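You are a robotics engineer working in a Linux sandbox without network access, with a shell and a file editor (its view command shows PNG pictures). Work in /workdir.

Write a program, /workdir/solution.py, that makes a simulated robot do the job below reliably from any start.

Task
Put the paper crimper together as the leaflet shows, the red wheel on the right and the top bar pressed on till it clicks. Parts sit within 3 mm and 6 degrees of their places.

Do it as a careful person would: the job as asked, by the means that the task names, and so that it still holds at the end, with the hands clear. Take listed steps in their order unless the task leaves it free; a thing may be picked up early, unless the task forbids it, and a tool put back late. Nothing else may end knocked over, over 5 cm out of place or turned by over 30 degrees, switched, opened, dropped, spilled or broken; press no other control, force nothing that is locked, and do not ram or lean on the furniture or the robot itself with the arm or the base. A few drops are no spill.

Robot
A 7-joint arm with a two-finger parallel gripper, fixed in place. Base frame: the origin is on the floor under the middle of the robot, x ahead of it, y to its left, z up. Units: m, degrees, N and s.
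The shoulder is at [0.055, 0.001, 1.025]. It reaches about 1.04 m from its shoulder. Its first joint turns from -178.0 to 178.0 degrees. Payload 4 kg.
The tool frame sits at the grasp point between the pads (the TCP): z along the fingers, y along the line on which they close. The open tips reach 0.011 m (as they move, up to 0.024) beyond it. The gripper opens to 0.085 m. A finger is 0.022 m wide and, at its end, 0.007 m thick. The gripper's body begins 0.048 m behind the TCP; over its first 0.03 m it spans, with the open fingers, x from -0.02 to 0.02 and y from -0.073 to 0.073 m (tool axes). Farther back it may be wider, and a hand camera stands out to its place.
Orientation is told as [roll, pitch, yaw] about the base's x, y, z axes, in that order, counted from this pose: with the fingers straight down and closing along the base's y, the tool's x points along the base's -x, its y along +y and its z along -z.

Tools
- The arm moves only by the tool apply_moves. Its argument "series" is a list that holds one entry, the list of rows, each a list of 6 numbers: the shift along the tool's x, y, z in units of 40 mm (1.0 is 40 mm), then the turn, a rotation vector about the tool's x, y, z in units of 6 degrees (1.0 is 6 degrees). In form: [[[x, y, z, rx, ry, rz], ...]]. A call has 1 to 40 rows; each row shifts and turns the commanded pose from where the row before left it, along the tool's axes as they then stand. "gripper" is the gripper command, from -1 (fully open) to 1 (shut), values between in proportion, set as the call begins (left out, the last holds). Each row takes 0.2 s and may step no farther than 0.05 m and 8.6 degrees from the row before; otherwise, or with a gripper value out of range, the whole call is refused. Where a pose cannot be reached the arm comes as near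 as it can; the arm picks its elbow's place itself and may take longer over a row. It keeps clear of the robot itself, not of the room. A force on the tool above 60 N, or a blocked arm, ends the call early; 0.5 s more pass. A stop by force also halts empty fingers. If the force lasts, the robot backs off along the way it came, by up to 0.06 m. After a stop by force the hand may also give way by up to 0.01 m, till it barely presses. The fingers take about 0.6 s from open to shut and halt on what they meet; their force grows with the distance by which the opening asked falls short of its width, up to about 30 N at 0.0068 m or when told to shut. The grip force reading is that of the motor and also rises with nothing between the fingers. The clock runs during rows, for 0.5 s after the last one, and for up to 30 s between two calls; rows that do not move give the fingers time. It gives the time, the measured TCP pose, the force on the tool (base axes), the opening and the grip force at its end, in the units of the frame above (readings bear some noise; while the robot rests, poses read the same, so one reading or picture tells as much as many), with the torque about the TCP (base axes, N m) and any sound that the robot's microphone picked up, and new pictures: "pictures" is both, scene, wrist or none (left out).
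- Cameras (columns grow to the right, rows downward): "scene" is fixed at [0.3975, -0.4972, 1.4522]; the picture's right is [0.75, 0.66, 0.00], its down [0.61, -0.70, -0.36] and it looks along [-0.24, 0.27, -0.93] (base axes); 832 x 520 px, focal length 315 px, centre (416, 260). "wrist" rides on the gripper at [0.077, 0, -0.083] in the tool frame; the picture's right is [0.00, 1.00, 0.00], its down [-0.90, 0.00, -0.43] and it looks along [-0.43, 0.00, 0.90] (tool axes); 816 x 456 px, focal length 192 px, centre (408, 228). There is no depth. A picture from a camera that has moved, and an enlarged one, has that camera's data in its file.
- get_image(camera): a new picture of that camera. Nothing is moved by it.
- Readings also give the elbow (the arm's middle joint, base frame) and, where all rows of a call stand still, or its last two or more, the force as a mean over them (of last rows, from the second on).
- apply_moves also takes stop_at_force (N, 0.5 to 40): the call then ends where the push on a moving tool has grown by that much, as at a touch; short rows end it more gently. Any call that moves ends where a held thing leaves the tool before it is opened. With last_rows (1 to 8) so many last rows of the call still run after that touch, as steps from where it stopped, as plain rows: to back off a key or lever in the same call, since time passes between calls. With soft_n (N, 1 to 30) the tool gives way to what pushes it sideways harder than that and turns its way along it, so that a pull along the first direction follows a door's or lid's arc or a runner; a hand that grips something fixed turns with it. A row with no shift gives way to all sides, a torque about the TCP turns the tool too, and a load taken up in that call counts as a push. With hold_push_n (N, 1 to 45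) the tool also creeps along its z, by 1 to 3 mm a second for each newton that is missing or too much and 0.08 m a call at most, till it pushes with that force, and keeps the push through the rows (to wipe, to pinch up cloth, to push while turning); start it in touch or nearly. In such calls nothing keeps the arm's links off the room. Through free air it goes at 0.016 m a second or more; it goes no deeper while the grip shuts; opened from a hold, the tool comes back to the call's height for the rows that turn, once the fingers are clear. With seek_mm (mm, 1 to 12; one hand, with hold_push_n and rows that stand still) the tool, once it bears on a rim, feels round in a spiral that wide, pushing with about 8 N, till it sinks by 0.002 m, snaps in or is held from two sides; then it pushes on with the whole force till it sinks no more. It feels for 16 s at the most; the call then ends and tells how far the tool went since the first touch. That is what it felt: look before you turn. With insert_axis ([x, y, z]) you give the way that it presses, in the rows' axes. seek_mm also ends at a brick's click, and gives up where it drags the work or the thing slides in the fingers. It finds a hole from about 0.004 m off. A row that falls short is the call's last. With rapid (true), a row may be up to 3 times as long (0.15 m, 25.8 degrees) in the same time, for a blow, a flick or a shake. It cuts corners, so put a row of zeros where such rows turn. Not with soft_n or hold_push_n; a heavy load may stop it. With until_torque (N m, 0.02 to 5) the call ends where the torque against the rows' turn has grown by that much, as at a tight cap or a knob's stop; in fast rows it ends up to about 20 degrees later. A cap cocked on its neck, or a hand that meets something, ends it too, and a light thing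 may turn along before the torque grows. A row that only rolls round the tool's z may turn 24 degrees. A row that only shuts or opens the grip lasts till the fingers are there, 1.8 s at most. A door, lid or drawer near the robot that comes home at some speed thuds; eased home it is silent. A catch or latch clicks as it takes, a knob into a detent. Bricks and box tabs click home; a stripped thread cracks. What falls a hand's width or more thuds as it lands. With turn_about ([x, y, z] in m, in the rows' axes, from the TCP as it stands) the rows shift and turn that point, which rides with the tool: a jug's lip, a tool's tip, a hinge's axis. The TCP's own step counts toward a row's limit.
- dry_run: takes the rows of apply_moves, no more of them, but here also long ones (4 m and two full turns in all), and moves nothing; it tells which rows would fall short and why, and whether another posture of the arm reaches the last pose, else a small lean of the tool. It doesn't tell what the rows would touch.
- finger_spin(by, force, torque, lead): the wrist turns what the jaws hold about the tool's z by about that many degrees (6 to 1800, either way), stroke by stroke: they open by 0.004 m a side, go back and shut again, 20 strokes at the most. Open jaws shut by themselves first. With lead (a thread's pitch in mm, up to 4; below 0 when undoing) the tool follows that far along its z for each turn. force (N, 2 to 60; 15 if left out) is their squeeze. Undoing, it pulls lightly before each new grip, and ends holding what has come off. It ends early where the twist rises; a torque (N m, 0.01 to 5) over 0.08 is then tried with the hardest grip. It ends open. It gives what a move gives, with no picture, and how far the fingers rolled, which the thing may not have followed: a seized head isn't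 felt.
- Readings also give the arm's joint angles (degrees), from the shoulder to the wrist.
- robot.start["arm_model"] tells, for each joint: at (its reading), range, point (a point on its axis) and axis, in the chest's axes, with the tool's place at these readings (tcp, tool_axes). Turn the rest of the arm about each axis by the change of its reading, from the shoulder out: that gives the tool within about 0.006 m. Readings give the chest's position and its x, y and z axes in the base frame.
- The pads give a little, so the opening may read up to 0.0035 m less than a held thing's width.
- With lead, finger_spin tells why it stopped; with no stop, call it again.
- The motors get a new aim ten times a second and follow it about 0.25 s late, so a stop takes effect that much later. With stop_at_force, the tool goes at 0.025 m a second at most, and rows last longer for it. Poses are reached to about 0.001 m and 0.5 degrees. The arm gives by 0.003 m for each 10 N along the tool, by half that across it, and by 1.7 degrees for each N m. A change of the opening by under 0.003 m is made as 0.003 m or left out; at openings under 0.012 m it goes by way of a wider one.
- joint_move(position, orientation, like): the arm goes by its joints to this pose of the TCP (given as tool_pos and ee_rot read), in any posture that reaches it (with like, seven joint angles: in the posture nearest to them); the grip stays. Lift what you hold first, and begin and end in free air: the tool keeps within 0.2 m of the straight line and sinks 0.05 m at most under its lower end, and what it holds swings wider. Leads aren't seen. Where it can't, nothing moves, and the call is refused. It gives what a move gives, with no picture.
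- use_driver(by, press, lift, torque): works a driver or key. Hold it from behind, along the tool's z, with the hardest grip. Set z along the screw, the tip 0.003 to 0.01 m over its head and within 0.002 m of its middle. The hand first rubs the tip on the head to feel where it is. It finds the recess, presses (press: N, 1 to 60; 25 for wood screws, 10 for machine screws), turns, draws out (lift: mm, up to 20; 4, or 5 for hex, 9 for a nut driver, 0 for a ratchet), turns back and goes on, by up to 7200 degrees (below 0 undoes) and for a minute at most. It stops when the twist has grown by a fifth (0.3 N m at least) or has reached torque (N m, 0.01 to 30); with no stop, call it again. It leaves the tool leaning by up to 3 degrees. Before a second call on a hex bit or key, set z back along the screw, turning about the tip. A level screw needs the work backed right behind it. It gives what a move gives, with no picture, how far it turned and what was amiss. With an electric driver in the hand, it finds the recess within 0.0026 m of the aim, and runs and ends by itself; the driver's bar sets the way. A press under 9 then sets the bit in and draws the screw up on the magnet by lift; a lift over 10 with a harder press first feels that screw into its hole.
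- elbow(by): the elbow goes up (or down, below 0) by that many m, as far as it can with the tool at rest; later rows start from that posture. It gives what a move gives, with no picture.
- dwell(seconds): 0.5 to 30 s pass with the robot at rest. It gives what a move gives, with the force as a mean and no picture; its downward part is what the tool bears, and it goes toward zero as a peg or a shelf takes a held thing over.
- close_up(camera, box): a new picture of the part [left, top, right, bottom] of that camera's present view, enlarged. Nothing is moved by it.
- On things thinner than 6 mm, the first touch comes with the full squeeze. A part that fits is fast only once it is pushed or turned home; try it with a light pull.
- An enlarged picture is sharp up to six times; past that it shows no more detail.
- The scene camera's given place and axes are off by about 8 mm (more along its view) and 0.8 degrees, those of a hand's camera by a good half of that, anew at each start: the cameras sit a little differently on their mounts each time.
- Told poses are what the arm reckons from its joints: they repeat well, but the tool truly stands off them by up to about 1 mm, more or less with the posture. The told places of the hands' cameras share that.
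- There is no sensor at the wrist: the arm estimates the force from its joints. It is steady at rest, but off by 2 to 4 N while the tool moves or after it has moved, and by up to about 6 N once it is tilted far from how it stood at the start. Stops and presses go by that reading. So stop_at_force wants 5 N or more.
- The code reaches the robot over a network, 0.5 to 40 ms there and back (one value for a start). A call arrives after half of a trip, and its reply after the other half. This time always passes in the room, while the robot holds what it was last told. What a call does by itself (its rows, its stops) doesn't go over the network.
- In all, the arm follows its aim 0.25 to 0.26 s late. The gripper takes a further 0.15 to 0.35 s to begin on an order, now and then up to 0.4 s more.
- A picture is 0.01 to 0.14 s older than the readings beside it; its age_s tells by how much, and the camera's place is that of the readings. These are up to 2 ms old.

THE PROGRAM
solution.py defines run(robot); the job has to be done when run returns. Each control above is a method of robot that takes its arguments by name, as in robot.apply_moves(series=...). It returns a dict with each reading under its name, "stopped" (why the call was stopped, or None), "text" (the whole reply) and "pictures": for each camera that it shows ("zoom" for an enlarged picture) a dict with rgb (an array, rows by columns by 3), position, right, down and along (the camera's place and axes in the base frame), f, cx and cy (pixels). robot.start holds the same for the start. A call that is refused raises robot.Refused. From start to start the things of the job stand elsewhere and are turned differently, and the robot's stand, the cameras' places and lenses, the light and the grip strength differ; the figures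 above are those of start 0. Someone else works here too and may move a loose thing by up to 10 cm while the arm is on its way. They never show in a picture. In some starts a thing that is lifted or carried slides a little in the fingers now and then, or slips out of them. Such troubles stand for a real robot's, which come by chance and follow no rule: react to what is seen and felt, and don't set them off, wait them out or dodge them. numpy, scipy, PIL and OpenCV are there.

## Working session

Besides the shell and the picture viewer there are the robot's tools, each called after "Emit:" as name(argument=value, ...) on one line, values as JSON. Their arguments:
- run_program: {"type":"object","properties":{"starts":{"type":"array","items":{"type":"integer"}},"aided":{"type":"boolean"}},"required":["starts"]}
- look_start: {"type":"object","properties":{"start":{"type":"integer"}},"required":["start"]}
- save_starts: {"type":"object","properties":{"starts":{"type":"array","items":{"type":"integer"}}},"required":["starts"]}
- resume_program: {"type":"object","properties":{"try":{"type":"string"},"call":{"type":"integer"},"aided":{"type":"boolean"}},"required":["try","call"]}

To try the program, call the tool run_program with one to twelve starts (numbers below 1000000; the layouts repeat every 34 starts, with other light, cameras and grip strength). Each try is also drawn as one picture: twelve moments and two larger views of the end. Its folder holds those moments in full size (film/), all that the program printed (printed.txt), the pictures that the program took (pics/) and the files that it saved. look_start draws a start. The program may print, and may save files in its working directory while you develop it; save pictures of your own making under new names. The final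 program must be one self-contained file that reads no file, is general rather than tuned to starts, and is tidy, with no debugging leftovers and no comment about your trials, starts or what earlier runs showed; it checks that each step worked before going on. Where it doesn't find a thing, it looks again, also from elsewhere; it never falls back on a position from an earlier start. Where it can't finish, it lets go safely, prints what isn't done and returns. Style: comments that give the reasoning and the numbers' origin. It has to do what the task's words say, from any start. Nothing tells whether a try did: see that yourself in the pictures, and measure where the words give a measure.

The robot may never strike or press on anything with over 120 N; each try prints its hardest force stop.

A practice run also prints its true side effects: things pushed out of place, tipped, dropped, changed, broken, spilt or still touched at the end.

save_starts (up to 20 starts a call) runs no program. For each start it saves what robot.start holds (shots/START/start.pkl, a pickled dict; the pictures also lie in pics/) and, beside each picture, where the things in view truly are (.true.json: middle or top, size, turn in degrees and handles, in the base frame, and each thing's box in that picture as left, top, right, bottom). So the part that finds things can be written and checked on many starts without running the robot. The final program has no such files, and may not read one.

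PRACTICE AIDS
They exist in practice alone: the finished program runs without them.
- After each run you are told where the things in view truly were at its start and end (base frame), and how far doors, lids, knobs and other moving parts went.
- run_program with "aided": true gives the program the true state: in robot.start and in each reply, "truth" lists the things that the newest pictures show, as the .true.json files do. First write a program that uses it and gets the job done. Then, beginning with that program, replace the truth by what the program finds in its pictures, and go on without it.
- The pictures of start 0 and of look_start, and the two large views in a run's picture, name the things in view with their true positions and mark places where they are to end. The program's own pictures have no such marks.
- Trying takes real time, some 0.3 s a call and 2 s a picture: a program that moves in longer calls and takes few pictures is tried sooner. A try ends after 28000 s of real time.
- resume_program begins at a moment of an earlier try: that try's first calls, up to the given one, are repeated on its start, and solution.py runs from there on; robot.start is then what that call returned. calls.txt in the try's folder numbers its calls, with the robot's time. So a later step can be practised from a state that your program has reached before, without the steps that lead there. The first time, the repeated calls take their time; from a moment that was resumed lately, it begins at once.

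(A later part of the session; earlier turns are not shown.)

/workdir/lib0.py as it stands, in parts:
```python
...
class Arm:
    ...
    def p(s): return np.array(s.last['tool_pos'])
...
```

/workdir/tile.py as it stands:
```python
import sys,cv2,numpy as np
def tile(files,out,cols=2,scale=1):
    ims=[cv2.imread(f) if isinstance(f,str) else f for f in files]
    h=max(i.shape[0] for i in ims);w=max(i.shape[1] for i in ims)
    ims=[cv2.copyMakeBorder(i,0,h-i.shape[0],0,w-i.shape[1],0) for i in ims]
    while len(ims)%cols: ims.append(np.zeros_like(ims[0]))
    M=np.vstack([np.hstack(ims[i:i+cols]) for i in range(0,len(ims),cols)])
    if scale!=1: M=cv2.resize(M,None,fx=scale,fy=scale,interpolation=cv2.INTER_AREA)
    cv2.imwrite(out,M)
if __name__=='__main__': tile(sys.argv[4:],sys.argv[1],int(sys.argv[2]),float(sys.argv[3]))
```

```bash
cd /workdir; mkdir -p src; cat > src/10_geom.py <<'E'
import itertools

import cv2
import numpy as np
from scipy import ndimage
from scipy.spatial import ConvexHull
from scipy.spatial.transform import Rotation

MM = 0.001
UP = np.array([0.0, 0.0, 1.0])


# ---------------------------------------------------------------------------
# Poses are 4 x 4 matrices, in metres; angles are degrees unless they are fitted.
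# ---------------------------------------------------------------------------

def rot(axis, degrees):
    return Rotation.from_euler(axis, degrees, degrees=True).as_matrix()


def pose(p=(0, 0, 0), R=None):
    T = np.eye(4)
    T[:3, 3] = p
    if R is not None:
        T[:3, :3] = R
    return T


def inv(T):
    return pose(-T[:3, :3].T @ T[:3, 3], T[:3, :3].T)


def apply(T, points):
    return np.asarray(points, float) @ T[:3, :3].T + T[:3, 3]


def shifted(T, by):
    return pose(by) @ T


def nudged(T, step):
    """T shifted by step[:3] and turned by the rotation vector step[3:], both in its own axes."""
    return T @ pose(step[:3], Rotation.from_rotvec(step[3:]).as_matrix())


def difference(A, B):
    """The step that nudges A to B."""
    D = inv(A) @ B
    return np.r_[D[:3, 3], Rotation.from_matrix(D[:3, :3]).as_rotvec()]


def angle_between(A, B):
    return np.degrees(np.linalg.norm(difference(A, B)[3:]))


def distance(A, B):
    return np.linalg.norm(A[:3, 3] - B[:3, 3])


def unit(v):
    return v / np.maximum(np.linalg.norm(v, axis=-1, keepdims=True), 1e-12)


def heading(v):
    return np.degrees(np.arctan2(v[1], v[0]))


def wrap(degrees):
    return (degrees + 180.0) % 360.0 - 180.0


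# ---------------------------------------------------------------------------
# Shapes: unions of convex pieces, given in millimetres.
# ---------------------------------------------------------------------------

def box(x, y, z):
    return np.array(list(itertools.product(x, y, z)), float)


def stack(*levels):
    """A convex piece through level rectangles (x range, y range, z)."""
    return np.vstack([box(x, y, [z]) for x, y, z in levels])


def round_piece(axis, at, *profile, sides=24):
    """A convex piece turned about an axis (0, 1 or 2) through `at`; profile: (place along it, radius)."""
    a = np.arange(sides) * 2 * np.pi / sides
    rings = [np.c_[np.full(sides, s), r * np.cos(a), r * np.sin(a)] for s, r in profile]
    return np.roll(np.vstack(rings), axis, axis=1) + at


class Shape:
    """Holds the faces of the pieces (for hiding and clearance) and points on their edges (for fitting)."""

    def __init__(self, pieces, holes=(), lines=(), spacing=1.5):
        self.pieces = [np.asarray(p, float) * MM for p in pieces]
        self.corners = np.vstack(self.pieces)
        self.planes, edges = [], []
        for piece in self.pieces:
            hull = ConvexHull(piece)
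            self.planes.append(np.unique(hull.equations.round(7), axis=0))
            for i, k in itertools.product(range(len(hull.simplices)), range(3)):
                j = hull.neighbors[i, k]
                n1, n2 = hull.equations[i, :3], hull.equations[j, :3]
                if j > i and n1 @ n2 < 0.9999:
                    edges.append((*piece[np.delete(hull.simplices[i], k)], n1, n2))
        self.spheres = [(p.mean(0), np.linalg.norm(p - p.mean(0), axis=1).max()) for p in self.pieces]
        P, T, N1, N2 = self._sample(edges, spacing * MM)
        # Where another piece carries a face on, or covers the edge, nothing shows.
        e = 0.15 * MM
        out = unit(N1 + N2)
        over1 = unit(N2 - N1 * np.sum(N1 * N2, 1, keepdims=True))
        over2 = unit(N1 - N2 * np.sum(N1 * N2, 1, keepdims=True))
        seam = ((self.depth(P + 2 * e * over1 - e * N1) < 0) & (self.depth(P + 2 * e * over1 + e * N1) > 0)
                | (self.depth(P + 2 * e * over2 - e * N2) < 0) & (self.depth(P + 2 * e * over2 + e * N2) > 0))
        buried = ((self.depth(P + e * out) < 0) & (self.depth(P + e * (N1 - 0.3 * N2)) < 0)
                  & (self.depth(P + e * (N2 - 0.3 * N1)) < 0))
        keep = ~seam & ~buried
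        P, T, N1, N2 = P[keep], T[keep], N1[keep], N2[keep]
        # Rims of holes and printed lines lie in a face.
        drawn = [(np.array(a) * MM, np.array(b) * MM, np.array(n, float), np.array(n, float)) for a, b, n in lines]
        for centre, radius, side in holes:
            ring = round_piece(2, centre, (0, radius), sides=32) * MM
            drawn += [(a, b, side * UP, side * UP) for a, b in zip(ring, np.roll(ring, 1, axis=0))]
        # A bend of under 20 degrees is a facet of something round: it shows only as an outline.
        self.sharp = np.sum(N1 * N2, 1) < np.cos(np.radians(20))
        if drawn:
            more = self._sample(drawn, spacing * MM)
            P, T, N1, N2 = (np.vstack(pair) for pair in zip((P, T, N1, N2), more))
            self.sharp = np.r_[self.sharp, np.ones(len(more[0]), bool)]
        self.P, self.T, self.N1, self.N2 = P, T, N1, N2

    @staticmethod
    def _sample(edges, spacing):
        out = []
        for a, b, n1, n2 in edges:
            count = max(1, int(round(np.linalg.norm(b - a) / spacing)))
            s = (np.arange(count)[:, None] + 0.5) / count
            out.append(np.c_[a + s * (b - a), np.tile(np.r_[unit(b - a), n1, n2], (count, 1))])
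        return np.split(np.vstack(out), 4, axis=1)

    def depth(self, points):
        """About how far the points lie outside the shape (below 0: inside)."""
        return np.min([(points @ pl[:, :3].T + pl[:, 3]).max(1) for pl in self.planes], axis=0)

    def hides(self, points, eye):
        """Which of the lines from the points to the eye pass through the shape."""
        hidden = np.zeros(len(points), bool)
        rays = unit(points - eye)
        for planes, (centre, radius) in zip(self.planes, self.spheres):
            near = np.flatnonzero(~hidden & (np.linalg.norm(np.cross(rays, centre - eye), axis=1) < radius))
            start = points[near] @ planes[:, :3].T + planes[:, 3] + 0.03 * MM
            rate = planes[:, :3] @ eye + planes[:, 3] + 0.03 * MM - start
            t = -start / np.where(np.abs(rate) < 1e-12, 1e-12, rate)
            enter = np.where(rate < 0, t, 0).max(1)
            leave = np.where(rate >= 0, t, 1).min(1)
            hidden[near] = np.maximum(enter, 0) < np.minimum(leave, 1)
        return hidden

    def facing(self, eye):
        """Indices of the edge points that show from the eye (in the shape's axes)."""
        to_eye = unit(eye - self.P)
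        f1, f2 = np.sum(self.N1 * to_eye, 1), np.sum(self.N2 * to_eye, 1)
        shows = np.where(self.sharp, (f1 > 0) | (f2 > 0), f1 * f2 < 0)
        # An edge seen end on has no direction in the picture.
        index = np.flatnonzero(shows & (np.abs(np.sum(self.T * to_eye, 1)) < 0.97))
        return index[~self.hides(self.P[index] + 0.2 * MM * to_eye[index], eye)]
E
cat > meas0.py <<'E'
exec(open('src/10_geom.py').read())
import pickle
from tile import tile
from scipy.optimize import least_squares
np.set_printoptions(precision=3,suppress=True,linewidth=200)
R0=np.diag([-1.,1,-1])
def camT(c): return pose(c['position'],Rotation.from_matrix(np.stack([c['right'],c['down'],c['along']],1)).as_matrix())
def project(c,Tc,P):
    q=apply(inv(Tc),P); return q[:,:2]/q[:,2:]*c['f']+[c['cx'],c['cy']]
def frame(d):
    pcs=[box((-d['bx'],d['bx']),(d['by0'],d['by1']),(0,d['bz']))]
    for s in(-1,1):
        x=np.array([d['xi'],d['xo']])*s
        pcs.append(box(x,(-d['sw'],d['sw']),(d['bz'],d['zs'])))
        for t in(-1,1):
            y=np.array([d['sw'],d['uy']])*t
            pcs.append(stack((x,y,d['bz']),(x,y,d['zc']),(x+s*np.array([1,-1])*d['cx'],y+t*np.array([d['cy'],-d['cyo']]),d['zt'])))
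        pcs.append(round_piece(2,(s*d['px'],-s*d['py'],0),(d['zt'],d['pr']),(d['pz0'],d['pr']),(d['pz1'],d['pr1'])))
        pcs.append(round_piece(2,(s*d['fx'],d['fy'],0),(d['bz'],d['fR']),(d['fz'],d['fR'])))
        pcs.append(round_piece(2,(s*d['fx'],d['fy'],0),(d['fz'],d['fr']),(d['fz0'],d['fr']),(d['fz1'],d['fr1'])))
        for y in(d['sy0'],d['sy1']): pcs.append(round_piece(2,(s*d['sx'],y,0),(d['bz'],d['sr']),(d['sz'],d['sr'])))
    return pcs
D=dict(bx=65,by0=-77.5,by1=39.5,bz=8,xi=50,xo=62,sw=5.5,uy=24,zs=27,zc=82,zt=86,cx=2,cy=2,cyo=0,px=56,py=15.5,pr=3,pz0=97,pz1=100,pr1=1.7,fx=22,fy=-48,fR=7,fz=36,fr=3,fz0=42,fz1=44,fr1=1.7,sy0=-66.6,sy1=32,sx=52,sr=4,sz=9)
C={k:pickle.load(open(f'runs/006_start3/{k}.pkl','rb')) for k in ['f0','f1','f2','f3','f4','f5','f6','f7']}
def draw(c,Tc,items,up=1):
    im=c['rgb'][:,:,::-1].copy()
    if up>1: im=cv2.resize(im,None,fx=up,fy=up,interpolation=cv2.INTER_CUBIC)
    for S,T in items:
        i=S.facing(apply(inv(T),Tc[:3,3]))
        for u in project(c,Tc,apply(T,S.P[i])):
            u=np.round((u+0.0)*up-0.5).astype(int)
            if 0<=u[0]<im.shape[1] and 0<=u[1]<im.shape[0]: im[u[1],u[0]]=(0,0,255)
    return im
if __name__=='__main__':
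    obs={'f2':dict(sBL=(269,101),sBR=(553,103),sFL=(268,369),sFR=(549,371),fL=(341,334),fR=(478,335),pBL=(186,109),pFR=(640,239)),
    'f0':dict(sFL=(259,56),sFR=(282,319),sBR=(533,319),fL=(308,178),fR=(316,300),pBL=(553,131)),
    'f3':dict(sFL=(252,422),sFR=(568,425),fL=(337,329),fR=(486,330),pBL=(208,31),pFR=(639,126)),
    'f4':dict(sBL=(210,195),sFL=(404,356),sFR=(609,187),fL=(426,331),fR=(523,251),pBL=(169,383),pFR=(575,180)),
    'f5':dict(sBL=(279,316),sFL=(533,318),sFR=(557,49),fL=(497,296),fR=(506,171),pFR=(393,118)),
    'f6':dict(sFR=(237,46),sFL=(568,49),fR=(326,163),fL=(475,163),pFR=(188,382),pBL=(585,451))}
    def pts(x): return dict(sBL=(-52,32,9),sBR=(52,32,9),sFL=(-52,-66.6,9),sFR=(52,-66.6,9),fL=(-22,-48,x[10]),fR=(22,-48,x[10]),pBL=(-56,15.5,x[11]),pFR=(56,-15.5,x[11]))
    def res(x):
        T=pose(x[6:9],rot('z',x[9]));P=pts(x);r=[]
        for k,o in obs.items():
            for n,uv in o.items(): r+=list(project(C[k],nudged(camT(C[k]),x[:6]),apply(T,[np.array(P[n])*MM]))[0]-uv)
        return np.array(r)
    s=least_squares(res,np.r_[np.zeros(6),.538,.453,.74,0,44,100]);x=s.x;print(x[:3]*1000,np.degrees(x[3:6]),x[6:9]*1000,x[9:],np.std(s.fun))
    D['fz1']=x[10];D['pz1']=x[11]
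    pickle.dump(x,open('x0.pkl','wb'))
    S=Shape(frame(D),spacing=0.5);T=pose(x[6:9],rot('z',x[9]))
    tile([draw(C[k],nudged(camT(C[k]),x[:6]),[(S,T)],2)[:,300:1400] for k in ['f3','f7']],'v/a.png',2)
E
python3 meas0.py
```

```text
[ 0.201 -4.836  0.118] [-0.179  0.123 -0.954] [538.389 453.169 739.618] [  0.603  44.145 100.312] 0.9056559823526639
```

View /workdir/v/a.png

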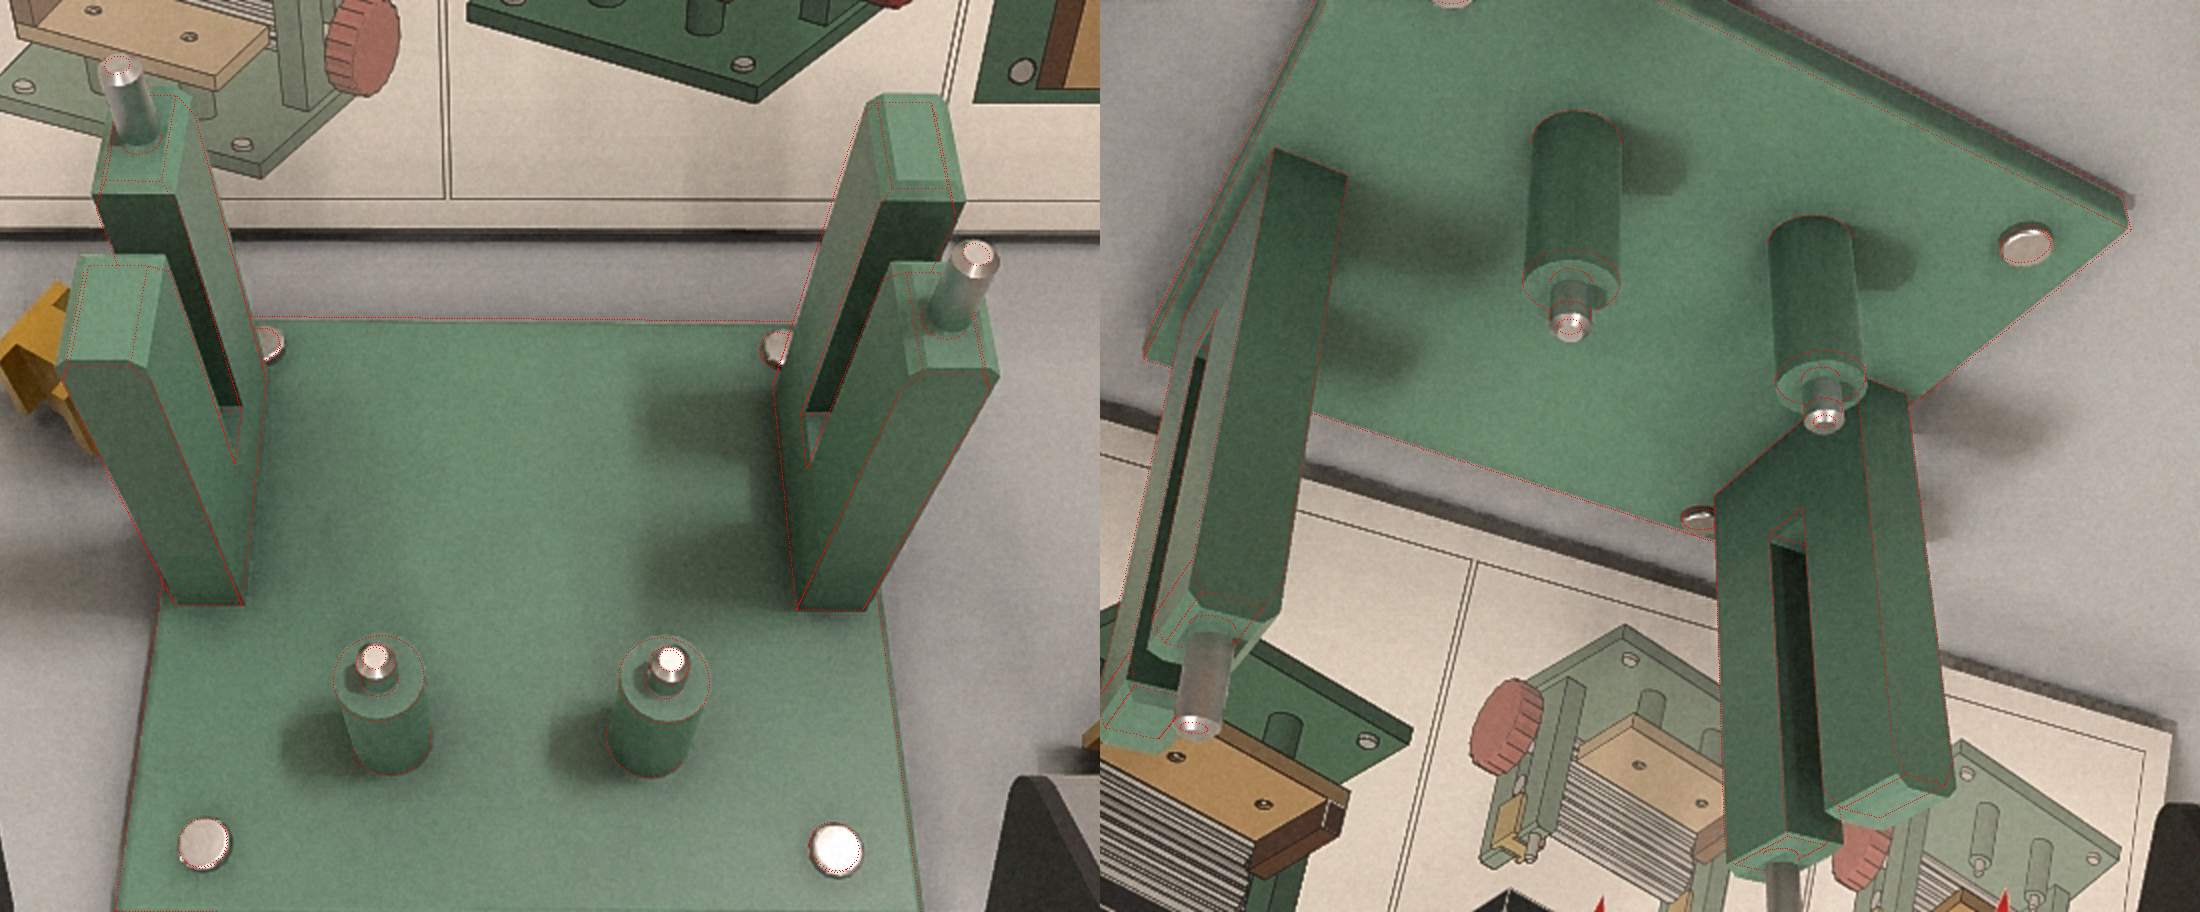

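```bash
cd /workdir; cat > src/30_fit.py <<'E'


# ---------------------------------------------------------------------------
# Fitting shapes to the edges in pictures
# ---------------------------------------------------------------------------

class View:
    """A picture with its camera's pose; `camera` is the told pose, put right by the mount's error."""

    def __init__(self, picture, mount=np.zeros(6), tool=None, gap=None):
        axes = np.stack([picture["right"], picture["down"], picture["along"]], 1)
        self.told = pose(picture["position"], Rotation.from_matrix(axes).as_matrix())
        self.camera = nudged(self.told, mount)
        self.f = float(picture["f"])
        # Told pixels count from the picture's corner, array indices from the first pixel's middle.
        self.centre = np.array([picture["cx"], picture["cy"]], float) - 0.5
        self.rgb = cv2.GaussianBlur(np.asarray(picture["rgb"], np.float32), (0, 0), 0.7)
        self.size = np.array(self.rgb.shape[1::-1])
        self.tool, self.gap = tool, gap

    @property
    def eye(self):
        return self.camera[:3, 3]

    def project(self, points, camera=None):
        q = apply(inv(self.camera if camera is None else camera), points)
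        return q[..., :2] / np.maximum(q[..., 2:], 1e-4) * self.f + self.centre

    def rays(self, pixels):
        d = (np.asarray(pixels, float) - self.centre) / self.f
        return np.concatenate([d, np.ones(d.shape[:-1] + (1,))], -1) @ self.camera[:3, :3].T

    def on_level(self, pixels, z):
        d = self.rays(pixels)
        return self.eye + d * (z - self.eye[2]) / np.minimum(d[..., 2:], -1e-3)

    def inside(self, pixels, margin=2):
        return np.all((pixels >= margin) & (pixels <= self.size - 1 - margin), axis=-1)

    def sample(self, pixels, image=None):
        image = self.rgb if image is None else image
        flat = pixels.reshape(-1, 2).astype(np.float32)
        # cv2.remap takes under 32767 rows and columns.
        grid = np.resize(flat, (len(flat) // 1000 + 1, 1000, 2))
        values = cv2.remap(image, grid, None, cv2.INTER_LINEAR, borderMode=cv2.BORDER_REPLICATE)
        return values.reshape((-1,) + image.shape[2:])[:len(flat)].reshape(pixels.shape[:-1] + image.shape[2:])

    def hidden(self, points, blockers):
        out = np.zeros(len(points), bool)
        for shape, T in blockers:
            back = inv(T)
            out |= shape.hides(apply(back, points), apply(back, self.eye))
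        return out

    def edges_of(self, shape, T, blockers=()):
        """The shape's edge points that show here: their indices, pixels, and normals in the picture."""
        index = shape.facing(apply(inv(T), self.eye))
        index = index[self.inside(self.project(apply(T, shape.P[index])), 4)]
        world = apply(T, shape.P[index])
        index = index[~self.hidden(world + 0.3 * MM * unit(self.eye - world), blockers)]
        at = self.project(apply(T, shape.P[index]))
        along = unit(self.project(apply(T, shape.P[index] + 0.1 * MM * shape.T[index])) - at)
        return index, at, np.c_[-along[:, 1], along[:, 0]]

    def find_edges(self, at, normal, reach):
        """For each point, how far along its normal the likeliest edge lies (pixels), and its strength."""
        s = np.arange(-int(reach) - 3, int(reach) + 4)
        along = np.c_[normal[:, 1], -normal[:, 0]]
        grid = (at[:, None, None] + s[None, :, None, None] * normal[:, None, None]
                + np.arange(-2, 3)[None, None, :, None] * along[:, None, None])
        profile = self.sample(grid).mean(2)
        slope = np.linalg.norm(profile[:, 2:] - profile[:, :-2], axis=2) / 2
        before, peak, after = slope[:, :-2], slope[:, 1:-1], slope[:, 2:]
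        place = s[2:-2] + 0.5 * (before - after) / np.minimum(before - 2 * peak + after, -1e-6)
        # Grain alone gives slopes of up to about 2 grey levels a pixel.
        is_edge = (peak >= before) & (peak > after) & (peak > 2.0)
        merit = np.where(is_edge, np.sqrt(peak) * np.exp(-(np.clip(place / reach, -5, 5)) ** 2), 0)
        best = merit.argmax(1)
        rows = np.arange(len(at))
        found = merit[rows, best] > 0
        return np.where(found, place[rows, best], 0), np.where(found, peak[rows, best], 0)


class Sighting:
    """One shape in one view; `place` gives the shape's pose from the numbers being fitted."""

    def __init__(self, view, shape, place, blockers=(), camera=None):
        self.view, self.shape, self.place, self.blockers = view, shape, place, blockers
        self.camera = camera or (lambda x: view.camera)

    def match(self, x, reach):
        """Pairs the shape's edge points with edges in the picture up to `reach` metres off."""
        view, T = self.view, self.place(x)
        view.camera = self.camera(x)
        index, at, self.normal = view.edges_of(self.shape, T, self.blockers)
        self.points = self.shape.P[index]
        middle = apply(T, self.points.mean(0) if len(index) else np.zeros(3))
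        self.scale = view.f / max(apply(inv(view.camera), middle)[2], 0.05)
        self.reach = max(1.5, reach * self.scale)
        offset, self.strength = view.find_edges(at, self.normal, self.reach)
        self.target = at + offset[:, None] * self.normal

    def misses(self, x):
        at = self.view.project(apply(self.place(x), self.points), self.camera(x))
        return np.sum((at - self.target) * self.normal, 1)

    def agreeing(self, x):
        """Which edge points have an edge within 0.3 mm (or 0.8 pixels)."""
        return (self.strength > 0) & (np.abs(self.misses(x)) < max(0.8, 0.3 * MM * self.scale))


def fit(sightings, x, spread, reaches, prior=None):
    """Moves the numbers x till the shapes' edges lie on the pictures' edges.

    `spread` tells how far each number is expected to lie from `prior` (its first value if not given).
    `reaches` (mm) narrow the search round by round. Returns x and the share of edge points that agree.
    """
    x = np.array(x, float)
    prior = x.copy() if prior is None else prior
    for reach in reaches:
        for s in sightings:
            s.match(x, reach * MM)
        seen = [s for s in sightings if len(s.points)]
        if not seen:
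            return x, 0.0
        for _ in range(3):
            H = np.diag(1 / spread ** 2)
            g = (x - prior) / spread ** 2
            for s in seen:
                r = s.misses(x)
                J = np.stack([s.misses(x + 1e-6 * e) - r for e in np.eye(len(x))], 1) / 1e-6
                # Points on one edge err together: a sighting counts as 60 points of half a pixel at most.
                w = np.minimum(s.strength / 8, 1) / (1 + (r / max(0.5, s.reach / 3)) ** 2) ** 2
                w *= min(1, 60 / len(r)) / max(0.5, s.reach / 6) ** 2
                H += J.T @ (w[:, None] * J)
                g += J.T @ (w * r)
            x -= np.linalg.solve(H, g)
    return x, float(np.mean(np.concatenate([s.agreeing(x) for s in seen])))
E
cat > dimfit.py <<'E'
for f in ['10_geom','30_fit']: exec(open(f'src/{f}.py').read())
import pickle
from tile import tile
from scipy.spatial import cKDTree
np.set_printoptions(precision=3,suppress=True,linewidth=200)
def draw(v,items,up=1,blockers=(),gamma=1):
    im=(255*(np.clip(v.rgb[:,:,::-1],0,255)/255)**gamma).astype(np.uint8)
    if up!=1: im=cv2.resize(im,None,fx=up,fy=up,interpolation=cv2.INTER_CUBIC)
    for S,T in items:
        i,at,n=v.edges_of(S,T,blockers)
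        for u in at:
            u=np.round((u+0.5)*up-0.5).astype(int)
            if 0<=u[0]<im.shape[1] and 0<=u[1]<im.shape[0]: im[u[1],u[0]]=(255,0,255)
    return im
def dimfit(build,D,free,views,place,camera,x,spread,reaches=(1.5,1,.7,.5,.5),spacing=1.0,blockers=None,dsig=1.0,pspread=None):
    """joint fit of x and dims"""
    D=dict(D);x=np.array(x,float);x0=x.copy()
    for reach in reaches:
        S=build(D,spacing);SS=[]
        for i,v in enumerate(views):
            s=Sighting(v,S,(lambda x,i=i:place(x,i)),blockers(i) if blockers else (),(lambda x,i=i:camera(x,i)));s.match(x,reach*MM);SS.append(s)
        # displacement of edge points with each dim
        disp={}
        for k in free:
            S2=build(dict(D,**{k:D[k]+0.02}),spacing)
            tr=cKDTree(np.c_[S2.P,S2.T**2*0.002]);dd,j=tr.query(np.c_[S.P,S.T**2*0.002])
            dv=S2.P[j]-S.P; dv-=S.T*np.sum(dv*S.T,1,keepdims=True); dv[np.linalg.norm(dv,axis=1)>0.1*MM]=0
            disp[k]=dv/0.02
        tr=cKDTree(S.P);dD=np.zeros(len(free))
        base=[(s.points.copy(),tr.query(s.points)[1]) for s in SS]
        for it in range(4):
            n=len(x)+len(free);H=np.diag(np.r_[1/spread**2,np.ones(len(free))/dsig**2]);g=np.r_[(x-x0)/spread**2,dD/dsig**2]
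            for s,(P,ix) in zip(SS,base):
                if not len(P): continue
                Pn=P+sum(disp[k][ix]*d for k,d in zip(free,dD)); s.points=Pn;r=s.misses(x)
                J=[(s.misses(x+1e-6*e)-r)/1e-6 for e in np.eye(len(x))]
                for k in free:
                    s.points=Pn+disp[k][ix]*0.01;J.append((s.misses(x)-r)/0.01)
                s.points=Pn
                J=np.stack(J,1);w=np.minimum(s.strength/8,1)/(1+(r/max(.5,s.reach/3))**2)**2*0.5
                H+=J.T@(w[:,None]*J);g+=J.T@(w*r)
            st=-np.linalg.solve(H,g);x+=st[:len(x)];dD+=st[len(x):]
        for k,d in zip(free,dD): D[k]=float(round(D[k]+d,2))
    print('agree',[round(float(s.agreeing(x).mean()),2) for s in SS],'rms',[round(float(np.std(s.misses(x)[s.agreeing(x)])),2) for s in SS])
    return D,x
E
cat > meas1.py <<'E'
exec(open('meas0.py').read().split("if __name__")[0])
exec(open('dimfit.py').read())
x0=pickle.load(open('x0.pkl','rb'))
V=[View(c) for c in C.values()]
D.update(zt=86.5,fz=36.5,pr1=1.8,fr1=1.8,cy=2,fz1=44.5,fz0=42.5,pz1=100.5,pz0=98.5)
x=np.r_[x0[:9],np.radians(x0[9]),np.zeros(6*len(V))]
spread=np.r_[[.005]*3,[.01]*3,[.01]*3,.1,np.tile([.0003]*3+[.001]*3,len(V))]
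place=lambda x,i:pose(x[6:9],rot('z',np.degrees(x[9])))
camera=lambda x,i:nudged(nudged(V[i].told,x[:6]),x[10+6*i:16+6*i])
free=[k for k in D if k not in('fx','cyo','bz','px')]
D,x=dimfit(lambda d,sp:Shape(frame(d),spacing=sp),D,free,V,place,camera,x,spread)
print(D);print(x[:3]*1000,np.degrees(x[3:6]),x[6:9]*1000,np.degrees(x[9]));print(x[10:].reshape(-1,6)*[1000,1000,1000,57,57,57])
pickle.dump(x,open('x1.pkl','wb'))
E
time python3 meas1.py
```

```text
agree [0.91, 0.86, 0.89, 0.92, 0.83, 0.8, 0.88, 0.77] rms [0.3, 0.33, 0.29, 0.29, 0.34, 0.3, 0.29, 0.33]
{'bx': 65.54, 'by0': -77.66, 'by1': 39.8, 'bz': 8, 'xi': 49.98, 'xo': 62.0, 'sw': 5.38, 'uy': 24.0, 'zs': 29.73, 'zc': 87.09, 'zt': 89.15, 'cx': 1.99, 'cy': 1.99, 'cyo': 0, 'px': 56, 'py': 15.5, 'pr': 3.03, 'pz0': 100.88, 'pz1': 102.14, 'pr1': 1.81, 'fx': 22, 'fy': -47.96, 'fR': 6.96, 'fz': 38.64, 'fr': 2.98, 'fz0': 44.92, 'fz1': 46.26, 'fr1': 1.79, 'sy0': -67.11, 'sy1': 32.08, 'sx': 51.91, 'sr': 3.99, 'sz': 10.74}
[ 1.084 -4.977 -0.18 ] [-0.18  -0.106 -0.582] [538.637 453.036 738.284] 0.2026480865030062
[[-0.104  0.025  0.081 -0.058 -0.041 -0.003]
 [-0.015  0.087 -0.111 -0.094 -0.013  0.01 ]
 [-0.038 -0.058 -0.092 -0.012  0.019 -0.022]
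 [-0.017  0.051  0.39  -0.036 -0.038 -0.056]
 [ 0.024  0.143 -0.325  0.01   0.086  0.061]
 [ 0.057 -0.028 -0.169  0.076  0.017  0.03 ]
 [ 0.085 -0.165  0.075  0.024 -0.021 -0.005]
 [ 0.012 -0.056  0.15   0.09  -0.011 -0.012]]
real	0m22.736s
user	0m44.712s
sys	0m0.084s
```

```bash
cd /workdir; export OMP_NUM_THREADS=1; cat > meas1.py <<'E'
exec(open('meas0.py').read().split("if __name__")[0])
exec(open('dimfit.py').read())
x=pickle.load(open('x1.pkl','rb'))
V=[View(c) for c in C.values()]
D={'bx': 65.54, 'by0': -77.66, 'by1': 39.8, 'bz': 8, 'xi': 50, 'xo': 62.0, 'sw': 5.38, 'uy': 24.0, 'zs': 28, 'zc': 85.4, 'zt': 87.4, 'cx': 2, 'cy': 2, 'cyo': 0, 'px': 56, 'py': 15.5, 'pr': 3.0, 'pz0': 99.2, 'pz1': 100.4, 'pr1': 1.8, 'fx': 22, 'fy': -48, 'fR': 7, 'fz': 37, 'fr': 3, 'fz0': 43.2, 'fz1': 44.5, 'fr1': 1.8, 'sy0': -67, 'sy1': 32, 'sx': 52, 'sr': 4, 'sz': 9}
x[8]=0.74;x[10:]=0
spread=np.r_[[.005]*3,[.01]*3,[.01,.01,1e-6],.1,np.tile([.0003]*3+[.001]*3,len(V))]
place=lambda x,i:pose(x[6:9],rot('z',np.degrees(x[9])))
camera=lambda x,i:nudged(nudged(V[i].told,x[:6]),x[10+6*i:16+6*i])
free=['bx','by0','by1','bz','zs','zc','zt','pz0','pz1','fz','fz0','fz1','sz','sw']
D,x=dimfit(lambda d,sp:Shape(frame(d),spacing=sp),D,free,V,place,camera,x,spread,reaches=(.7,.5,.5))
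print({k:D[k] for k in free});print(x[:3]*1000,np.degrees(x[3:6]),x[6:9]*1000,np.degrees(x[9]))
pickle.dump(x,open('x2.pkl','wb'))
S=Shape(frame(D),spacing=0.7)
tile([draw(V[3],[(S,place(x,0))],3)[450:1368,500:1300],draw(V[7],[(S,place(x,0))],3)[0:918,1300:2100]],'v/a.png',2)
# other parts, from picked pixels
def L(n): return View(pickle.load(open(f'runs/006_start3/{n}.pkl','rb')),x[:6])
v=L('b2');P=v.on_level([(232,213),(469,144),(479,180),(421,198),(464,346),(524,329),(534,366),(297,435),(287,399),(345,381),(301,233),(242,249)],0.765)
print(P.mean(0),np.linalg.norm(P-np.roll(P,-1,0),axis=1)*1000)
v=L('r0');T=pose([0.314,0.369,0.74],rot('z',-14))
print(apply(inv(T),v.on_level([(186,130),(230,130),(241,91),(241,172),(569,91),(569,177),(579,134),(624,134),(200,114),(200,146),(184,349),(237,307),(237,392),(565,311),(565,397),(578,354),(643,355),(660,282),(700,283)],0.767))*1000)
E
time python3 meas1.py
```

```text
agree [0.89, 0.8, 0.9, 0.92, 0.8, 0.83, 0.83, 0.84] rms [0.28, 0.3, 0.3, 0.29, 0.33, 0.34, 0.32, 0.34]
{'bx': 65.4, 'by0': -77.56, 'by1': 39.55, 'bz': 6.59, 'zs': 27.76, 'zc': 85.08, 'zt': 87.12, 'pz0': 98.85, 'pz1': 100.12, 'fz': 36.66, 'fz0': 42.91, 'fz1': 44.23, 'sz': 8.72, 'sw': 5.38}
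[ 1.083 -5.197  0.07 ] [-0.203 -0.107 -0.593] [538.644 453.15  740.   ] 0.21078136909772976
[0.645 0.396 0.765] [19.931  3.015  4.902 12.45   5.037  3.098 19.95   3.022  4.91  12.476  4.939  3.017]
[[-64.142  31.931  27.   ]
 [-51.335  32.07   27.   ]
 [-48.235  43.406  27.   ]
 [-48.027  19.916  27.   ]
 [ 46.83   44.406  27.   ]
 [ 47.192  19.541  27.   ]
 [ 49.903  32.014  27.   ]
 [ 62.908  32.156  27.   ]
 [-60.104  36.615  27.   ]
 [-60.028  27.332  27.   ]
 [-64.224 -31.859  27.   ]
 [-48.847 -19.395  27.   ]
 [-48.629 -44.234  27.   ]
 [ 46.598 -19.366  27.   ]
 [ 46.961 -44.423  27.   ]
 [ 50.553 -31.836  27.   ]
 [ 69.411 -31.883  27.   ]
 [ 73.996 -10.595  27.   ]
 [ 85.573 -10.744  27.   ]]
real	0m8.807s
user	0m8.587s
sys	0m0.156s
```

View /workdir/v/a.png

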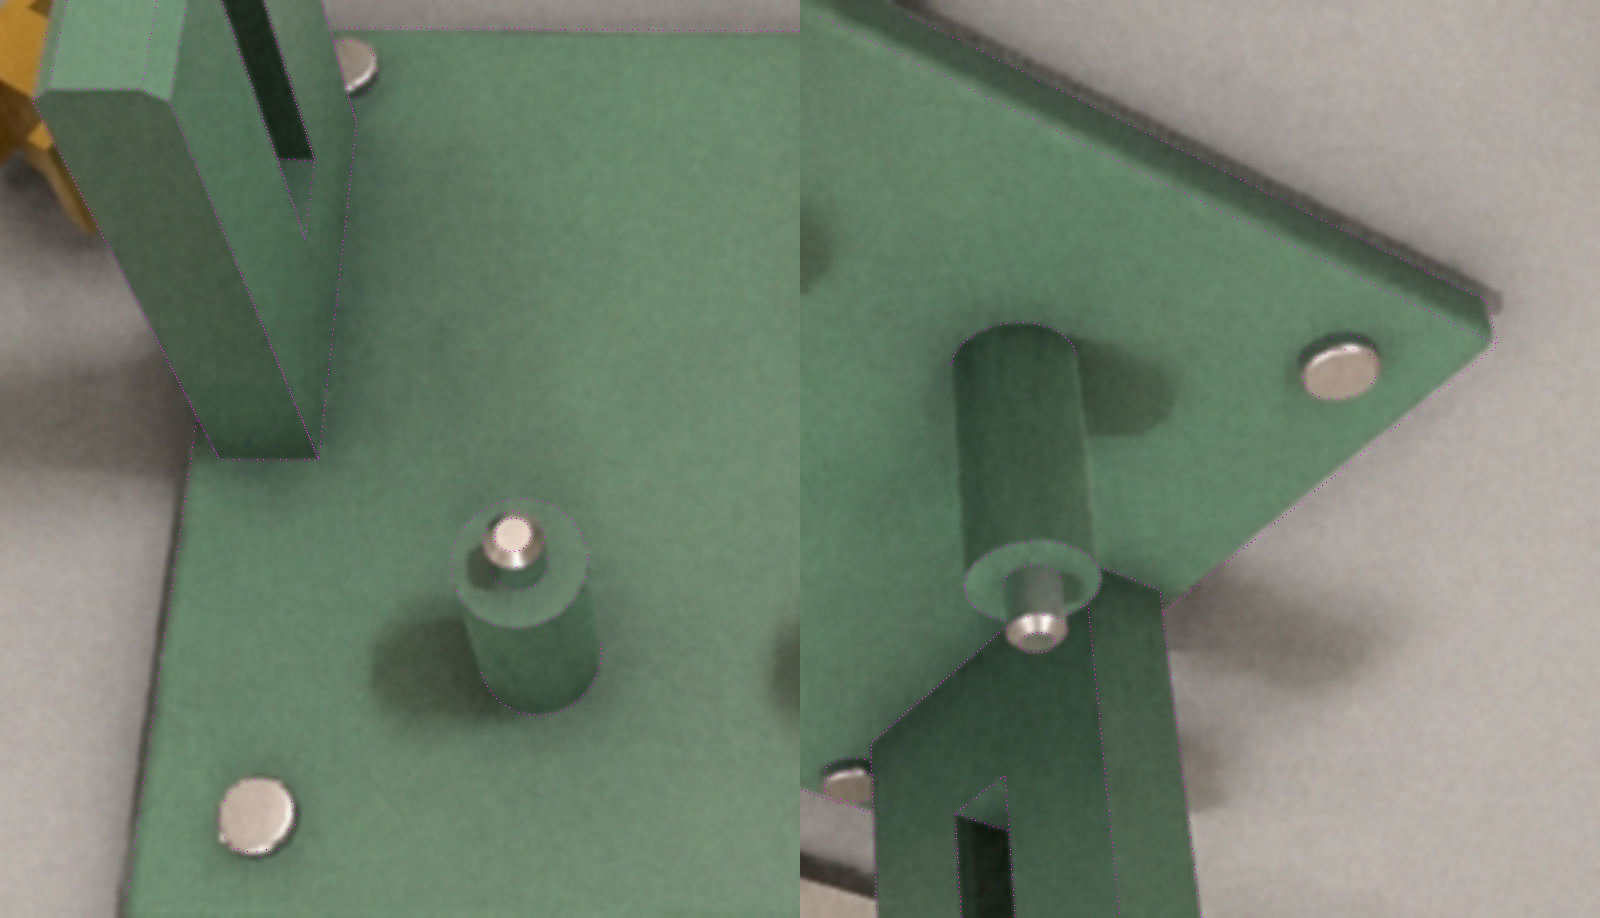

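```bash
cd /workdir; export OMP_NUM_THREADS=1; cat > meas2.py <<'E'
exec(open('dimfit.py').read())
m=pickle.load(open('x2.pkl','rb'))[:6]
def L(n): return View(pickle.load(open(f'runs/006_start3/{n}.pkl','rb')),m)
def go(build,D,free,names,x0,reaches=(2,1.5,1,.7,.5,.4,.4),zs=.002):
    V=[L(n) for n in names]
    x=np.r_[x0,np.zeros(6*len(V))];x[3]=np.radians(x[3])
    spread=np.r_[.01,.01,zs,.1,np.tile([.0005]*3+[.001]*3,len(V))]
    place=lambda x,i:pose(x[:3],rot('z',np.degrees(x[3])))
    camera=lambda x,i:nudged(nudged(V[i].told,m),x[4+6*i:10+6*i])
    D,x=dimfit(build,D,[free[0]],V,place,camera,x,spread,reaches=(3,2,1.5,1),dsig=1e-3)
    D,x=dimfit(build,D,free,V,place,camera,x,spread,reaches=reaches[2:])
    print(D,x[:3]*1000,np.degrees(x[3]))
    S=build(D,0.4)
    return [draw(v,[(S,place(x,0))]) for v in V]
def block(d,sp):
    p=[stack(((-d['g'],d['g']),(-d['w']+d['tw'],d['w']-d['tw']),0),((-d['g'],d['g']),(-d['w'],d['w']),d['tz']),((-d['g'],d['g']),(-d['w'],d['w']),d['h']))]
    for s in(-1,1):
        y=(-d['y'],d['y'])
        p.append(stack((s*np.array([d['g']+d['tf'],d['x']]),y,0),(s*np.array([d['g'],d['x']]),y,d['tz2']),(s*np.array([d['g'],d['x']]),y,d['h'])))
    return Shape(p,spacing=sp)
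ims=go(block,dict(g=6.3,w=5,tw=1.5,tz=3,h=25,x=9.3,y=10,tf=1.5,tz2=3),['g','w','tw','tz','h','x','tf','tz2'],['b0','b1','b2'],[.6455,.396,.739,-103])
def plate(d,sp):
    return Shape([box((-46,46),(-d['y'],d['y']),(0,d['t'])),box((d['f0'],d['f1']),(-d['fy'],d['fy']),(d['t'],d['h']))],holes=[((s*d['hx'],0,d['t']),d['r'],1) for s in(-1,1)],spacing=sp)
ims+=go(plate,dict(y=25,t=8,f0=-46,f1=-38,fy=25,h=21,hx=22,r=3.4),['y','t','f0','f1','fy','h','hx','r'],['p0','p1','p2'],[.63,.307,.739,-26])
tile(ims,'v/a.png',2)
def bar(d,sp):
    return Shape([box((-68,68),(-d['y'],d['y']),(0,d['t']))],holes=[((s*d['hx'],-s*d['hy'],d['t']),d['r'],1) for s in(-1,1)],spacing=sp)
ims=go(bar,dict(y=22,t=12,hx=56,hy=15.5,r=3.4),['y','t','hx','hy','r'],['t0','t1'],[.816,.395,.739,-164])[:1]
def rest(d,sp):
    p=[box((-d['x1'],d['x1']),(-d['Y'],d['Y']),(0,d['b']))]
    for s in(-1,1):
        x=s*np.array([d['x0'],d['x1']])
        p.append(box(x,(-d['Y'],d['Y']),(d['b'],d['w'])))
        for t in(-1,1):
            for u in(-1,1):
                y=lambda a,b:t*d['c']+u*np.array([a,b])
                p.append(stack((x,y(d['s0'],d['s1']),d['w']),(x,y(d['s0'],d['s1']),d['h0']),(x,y(d['s2'],d['s1']),d['h'])))
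    for t in(-1,1):
        at=(d['ox'],t*d['c'],27)
        p.append(round_piece(0,at,(-d['L'],d['R']),(d['L'],d['R'])))
        p.append(round_piece(0,at,(-d['L2'],d['r2']),(-d['L'],d['r1']),(d['L'],d['r1']),(d['L2'],d['r2'])))
        p.append(round_piece(0,at,(-d['La'],d['ra']),(d['La'] if t>0 else d['W0'],d['ra'])))
    p.append(round_piece(0,(d['ox'],-d['c'],27),(d['W0'],d['Rw']),(d['W1'],d['Rw'])))
    return Shape(p,spacing=sp)
ims+=go(rest,dict(x0=52,x1=60,Y=46,b=5,w=22,c=32,s0=5.4,s1=12.5,s2=8,h0=25,h=28,ox=0,L=47.5,R=12,L2=49.6,r2=6,r1=8,La=62.5,ra=5,W0=70,W1=84.5,Rw=21.7),
   ['x0','Y','b','w','c','s0','s1','s2','h0','h','ox','L','R','L2','r2','r1','La','ra','W0','W1','Rw'],['r0','r1','r2'],[.3135,.369,.739,-14])
tile(ims,'v/b.png',2)
E
time python3 meas2.py
```

```text
agree [0.78, 0.86, 1.0] rms [0.95, 0.64, 0.42]
agree [0.96, 0.92, 1.0] rms [0.66, 0.58, 0.62]
{'g': 6.34, 'w': 5.02, 'tw': 1.5, 'tz': 3.0, 'h': 24.79, 'x': 9.39, 'y': 10, 'tf': 2.62, 'tz2': 3.64} [644.756 396.242 739.76 ] -103.06076048052427
agree [0.79, 0.84, 0.97] rms [0.58, 0.7, 0.54]
agree [0.98, 0.97, 0.97] rms [0.42, 0.44, 0.43]
{'y': 24.98, 't': 8.17, 'f0': -46.07, 'f1': -37.45, 'fy': 24.85, 'h': 20.97, 'hx': 22.08, 'r': 3.49} [629.424 307.575 737.751] -25.382437911374833
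agree [0.85, 0.85] rms [0.22, 0.22]
agree [0.85, 0.83] rms [0.2, 0.21]
{'y': 22.02, 't': 11.96, 'hx': 56.05, 'hy': 15.38, 'r': 3.52} [814.202 396.891 737.595] -163.87711274288316
agree [0.43, 0.51, 0.47] rms [0.54, 0.56, 0.51]
agree [0.56, 0.62, 0.63] rms [0.48, 0.45, 0.5]
{'x0': 51.84, 'x1': 60, 'Y': 45.52, 'b': 3.92, 'w': 20.94, 'c': 31.91, 's0': 5.46, 's1': 12.01, 's2': 7.91, 'h0': 24.9, 'h': 28.33, 'ox': -0.51, 'L': 47.14, 'R': 12.15, 'L2': 49.7, 'r2': 6.18, 'r1': 8.03, 'La': 62.55, 'ra': 4.95, 'W0': 70.31, 'W1': 84.52, 'Rw': 21.53} [313.641 369.187 739.099] -14.018380746004485
real	0m49.819s
user	0m45.402s
sys	0m4.192s
```

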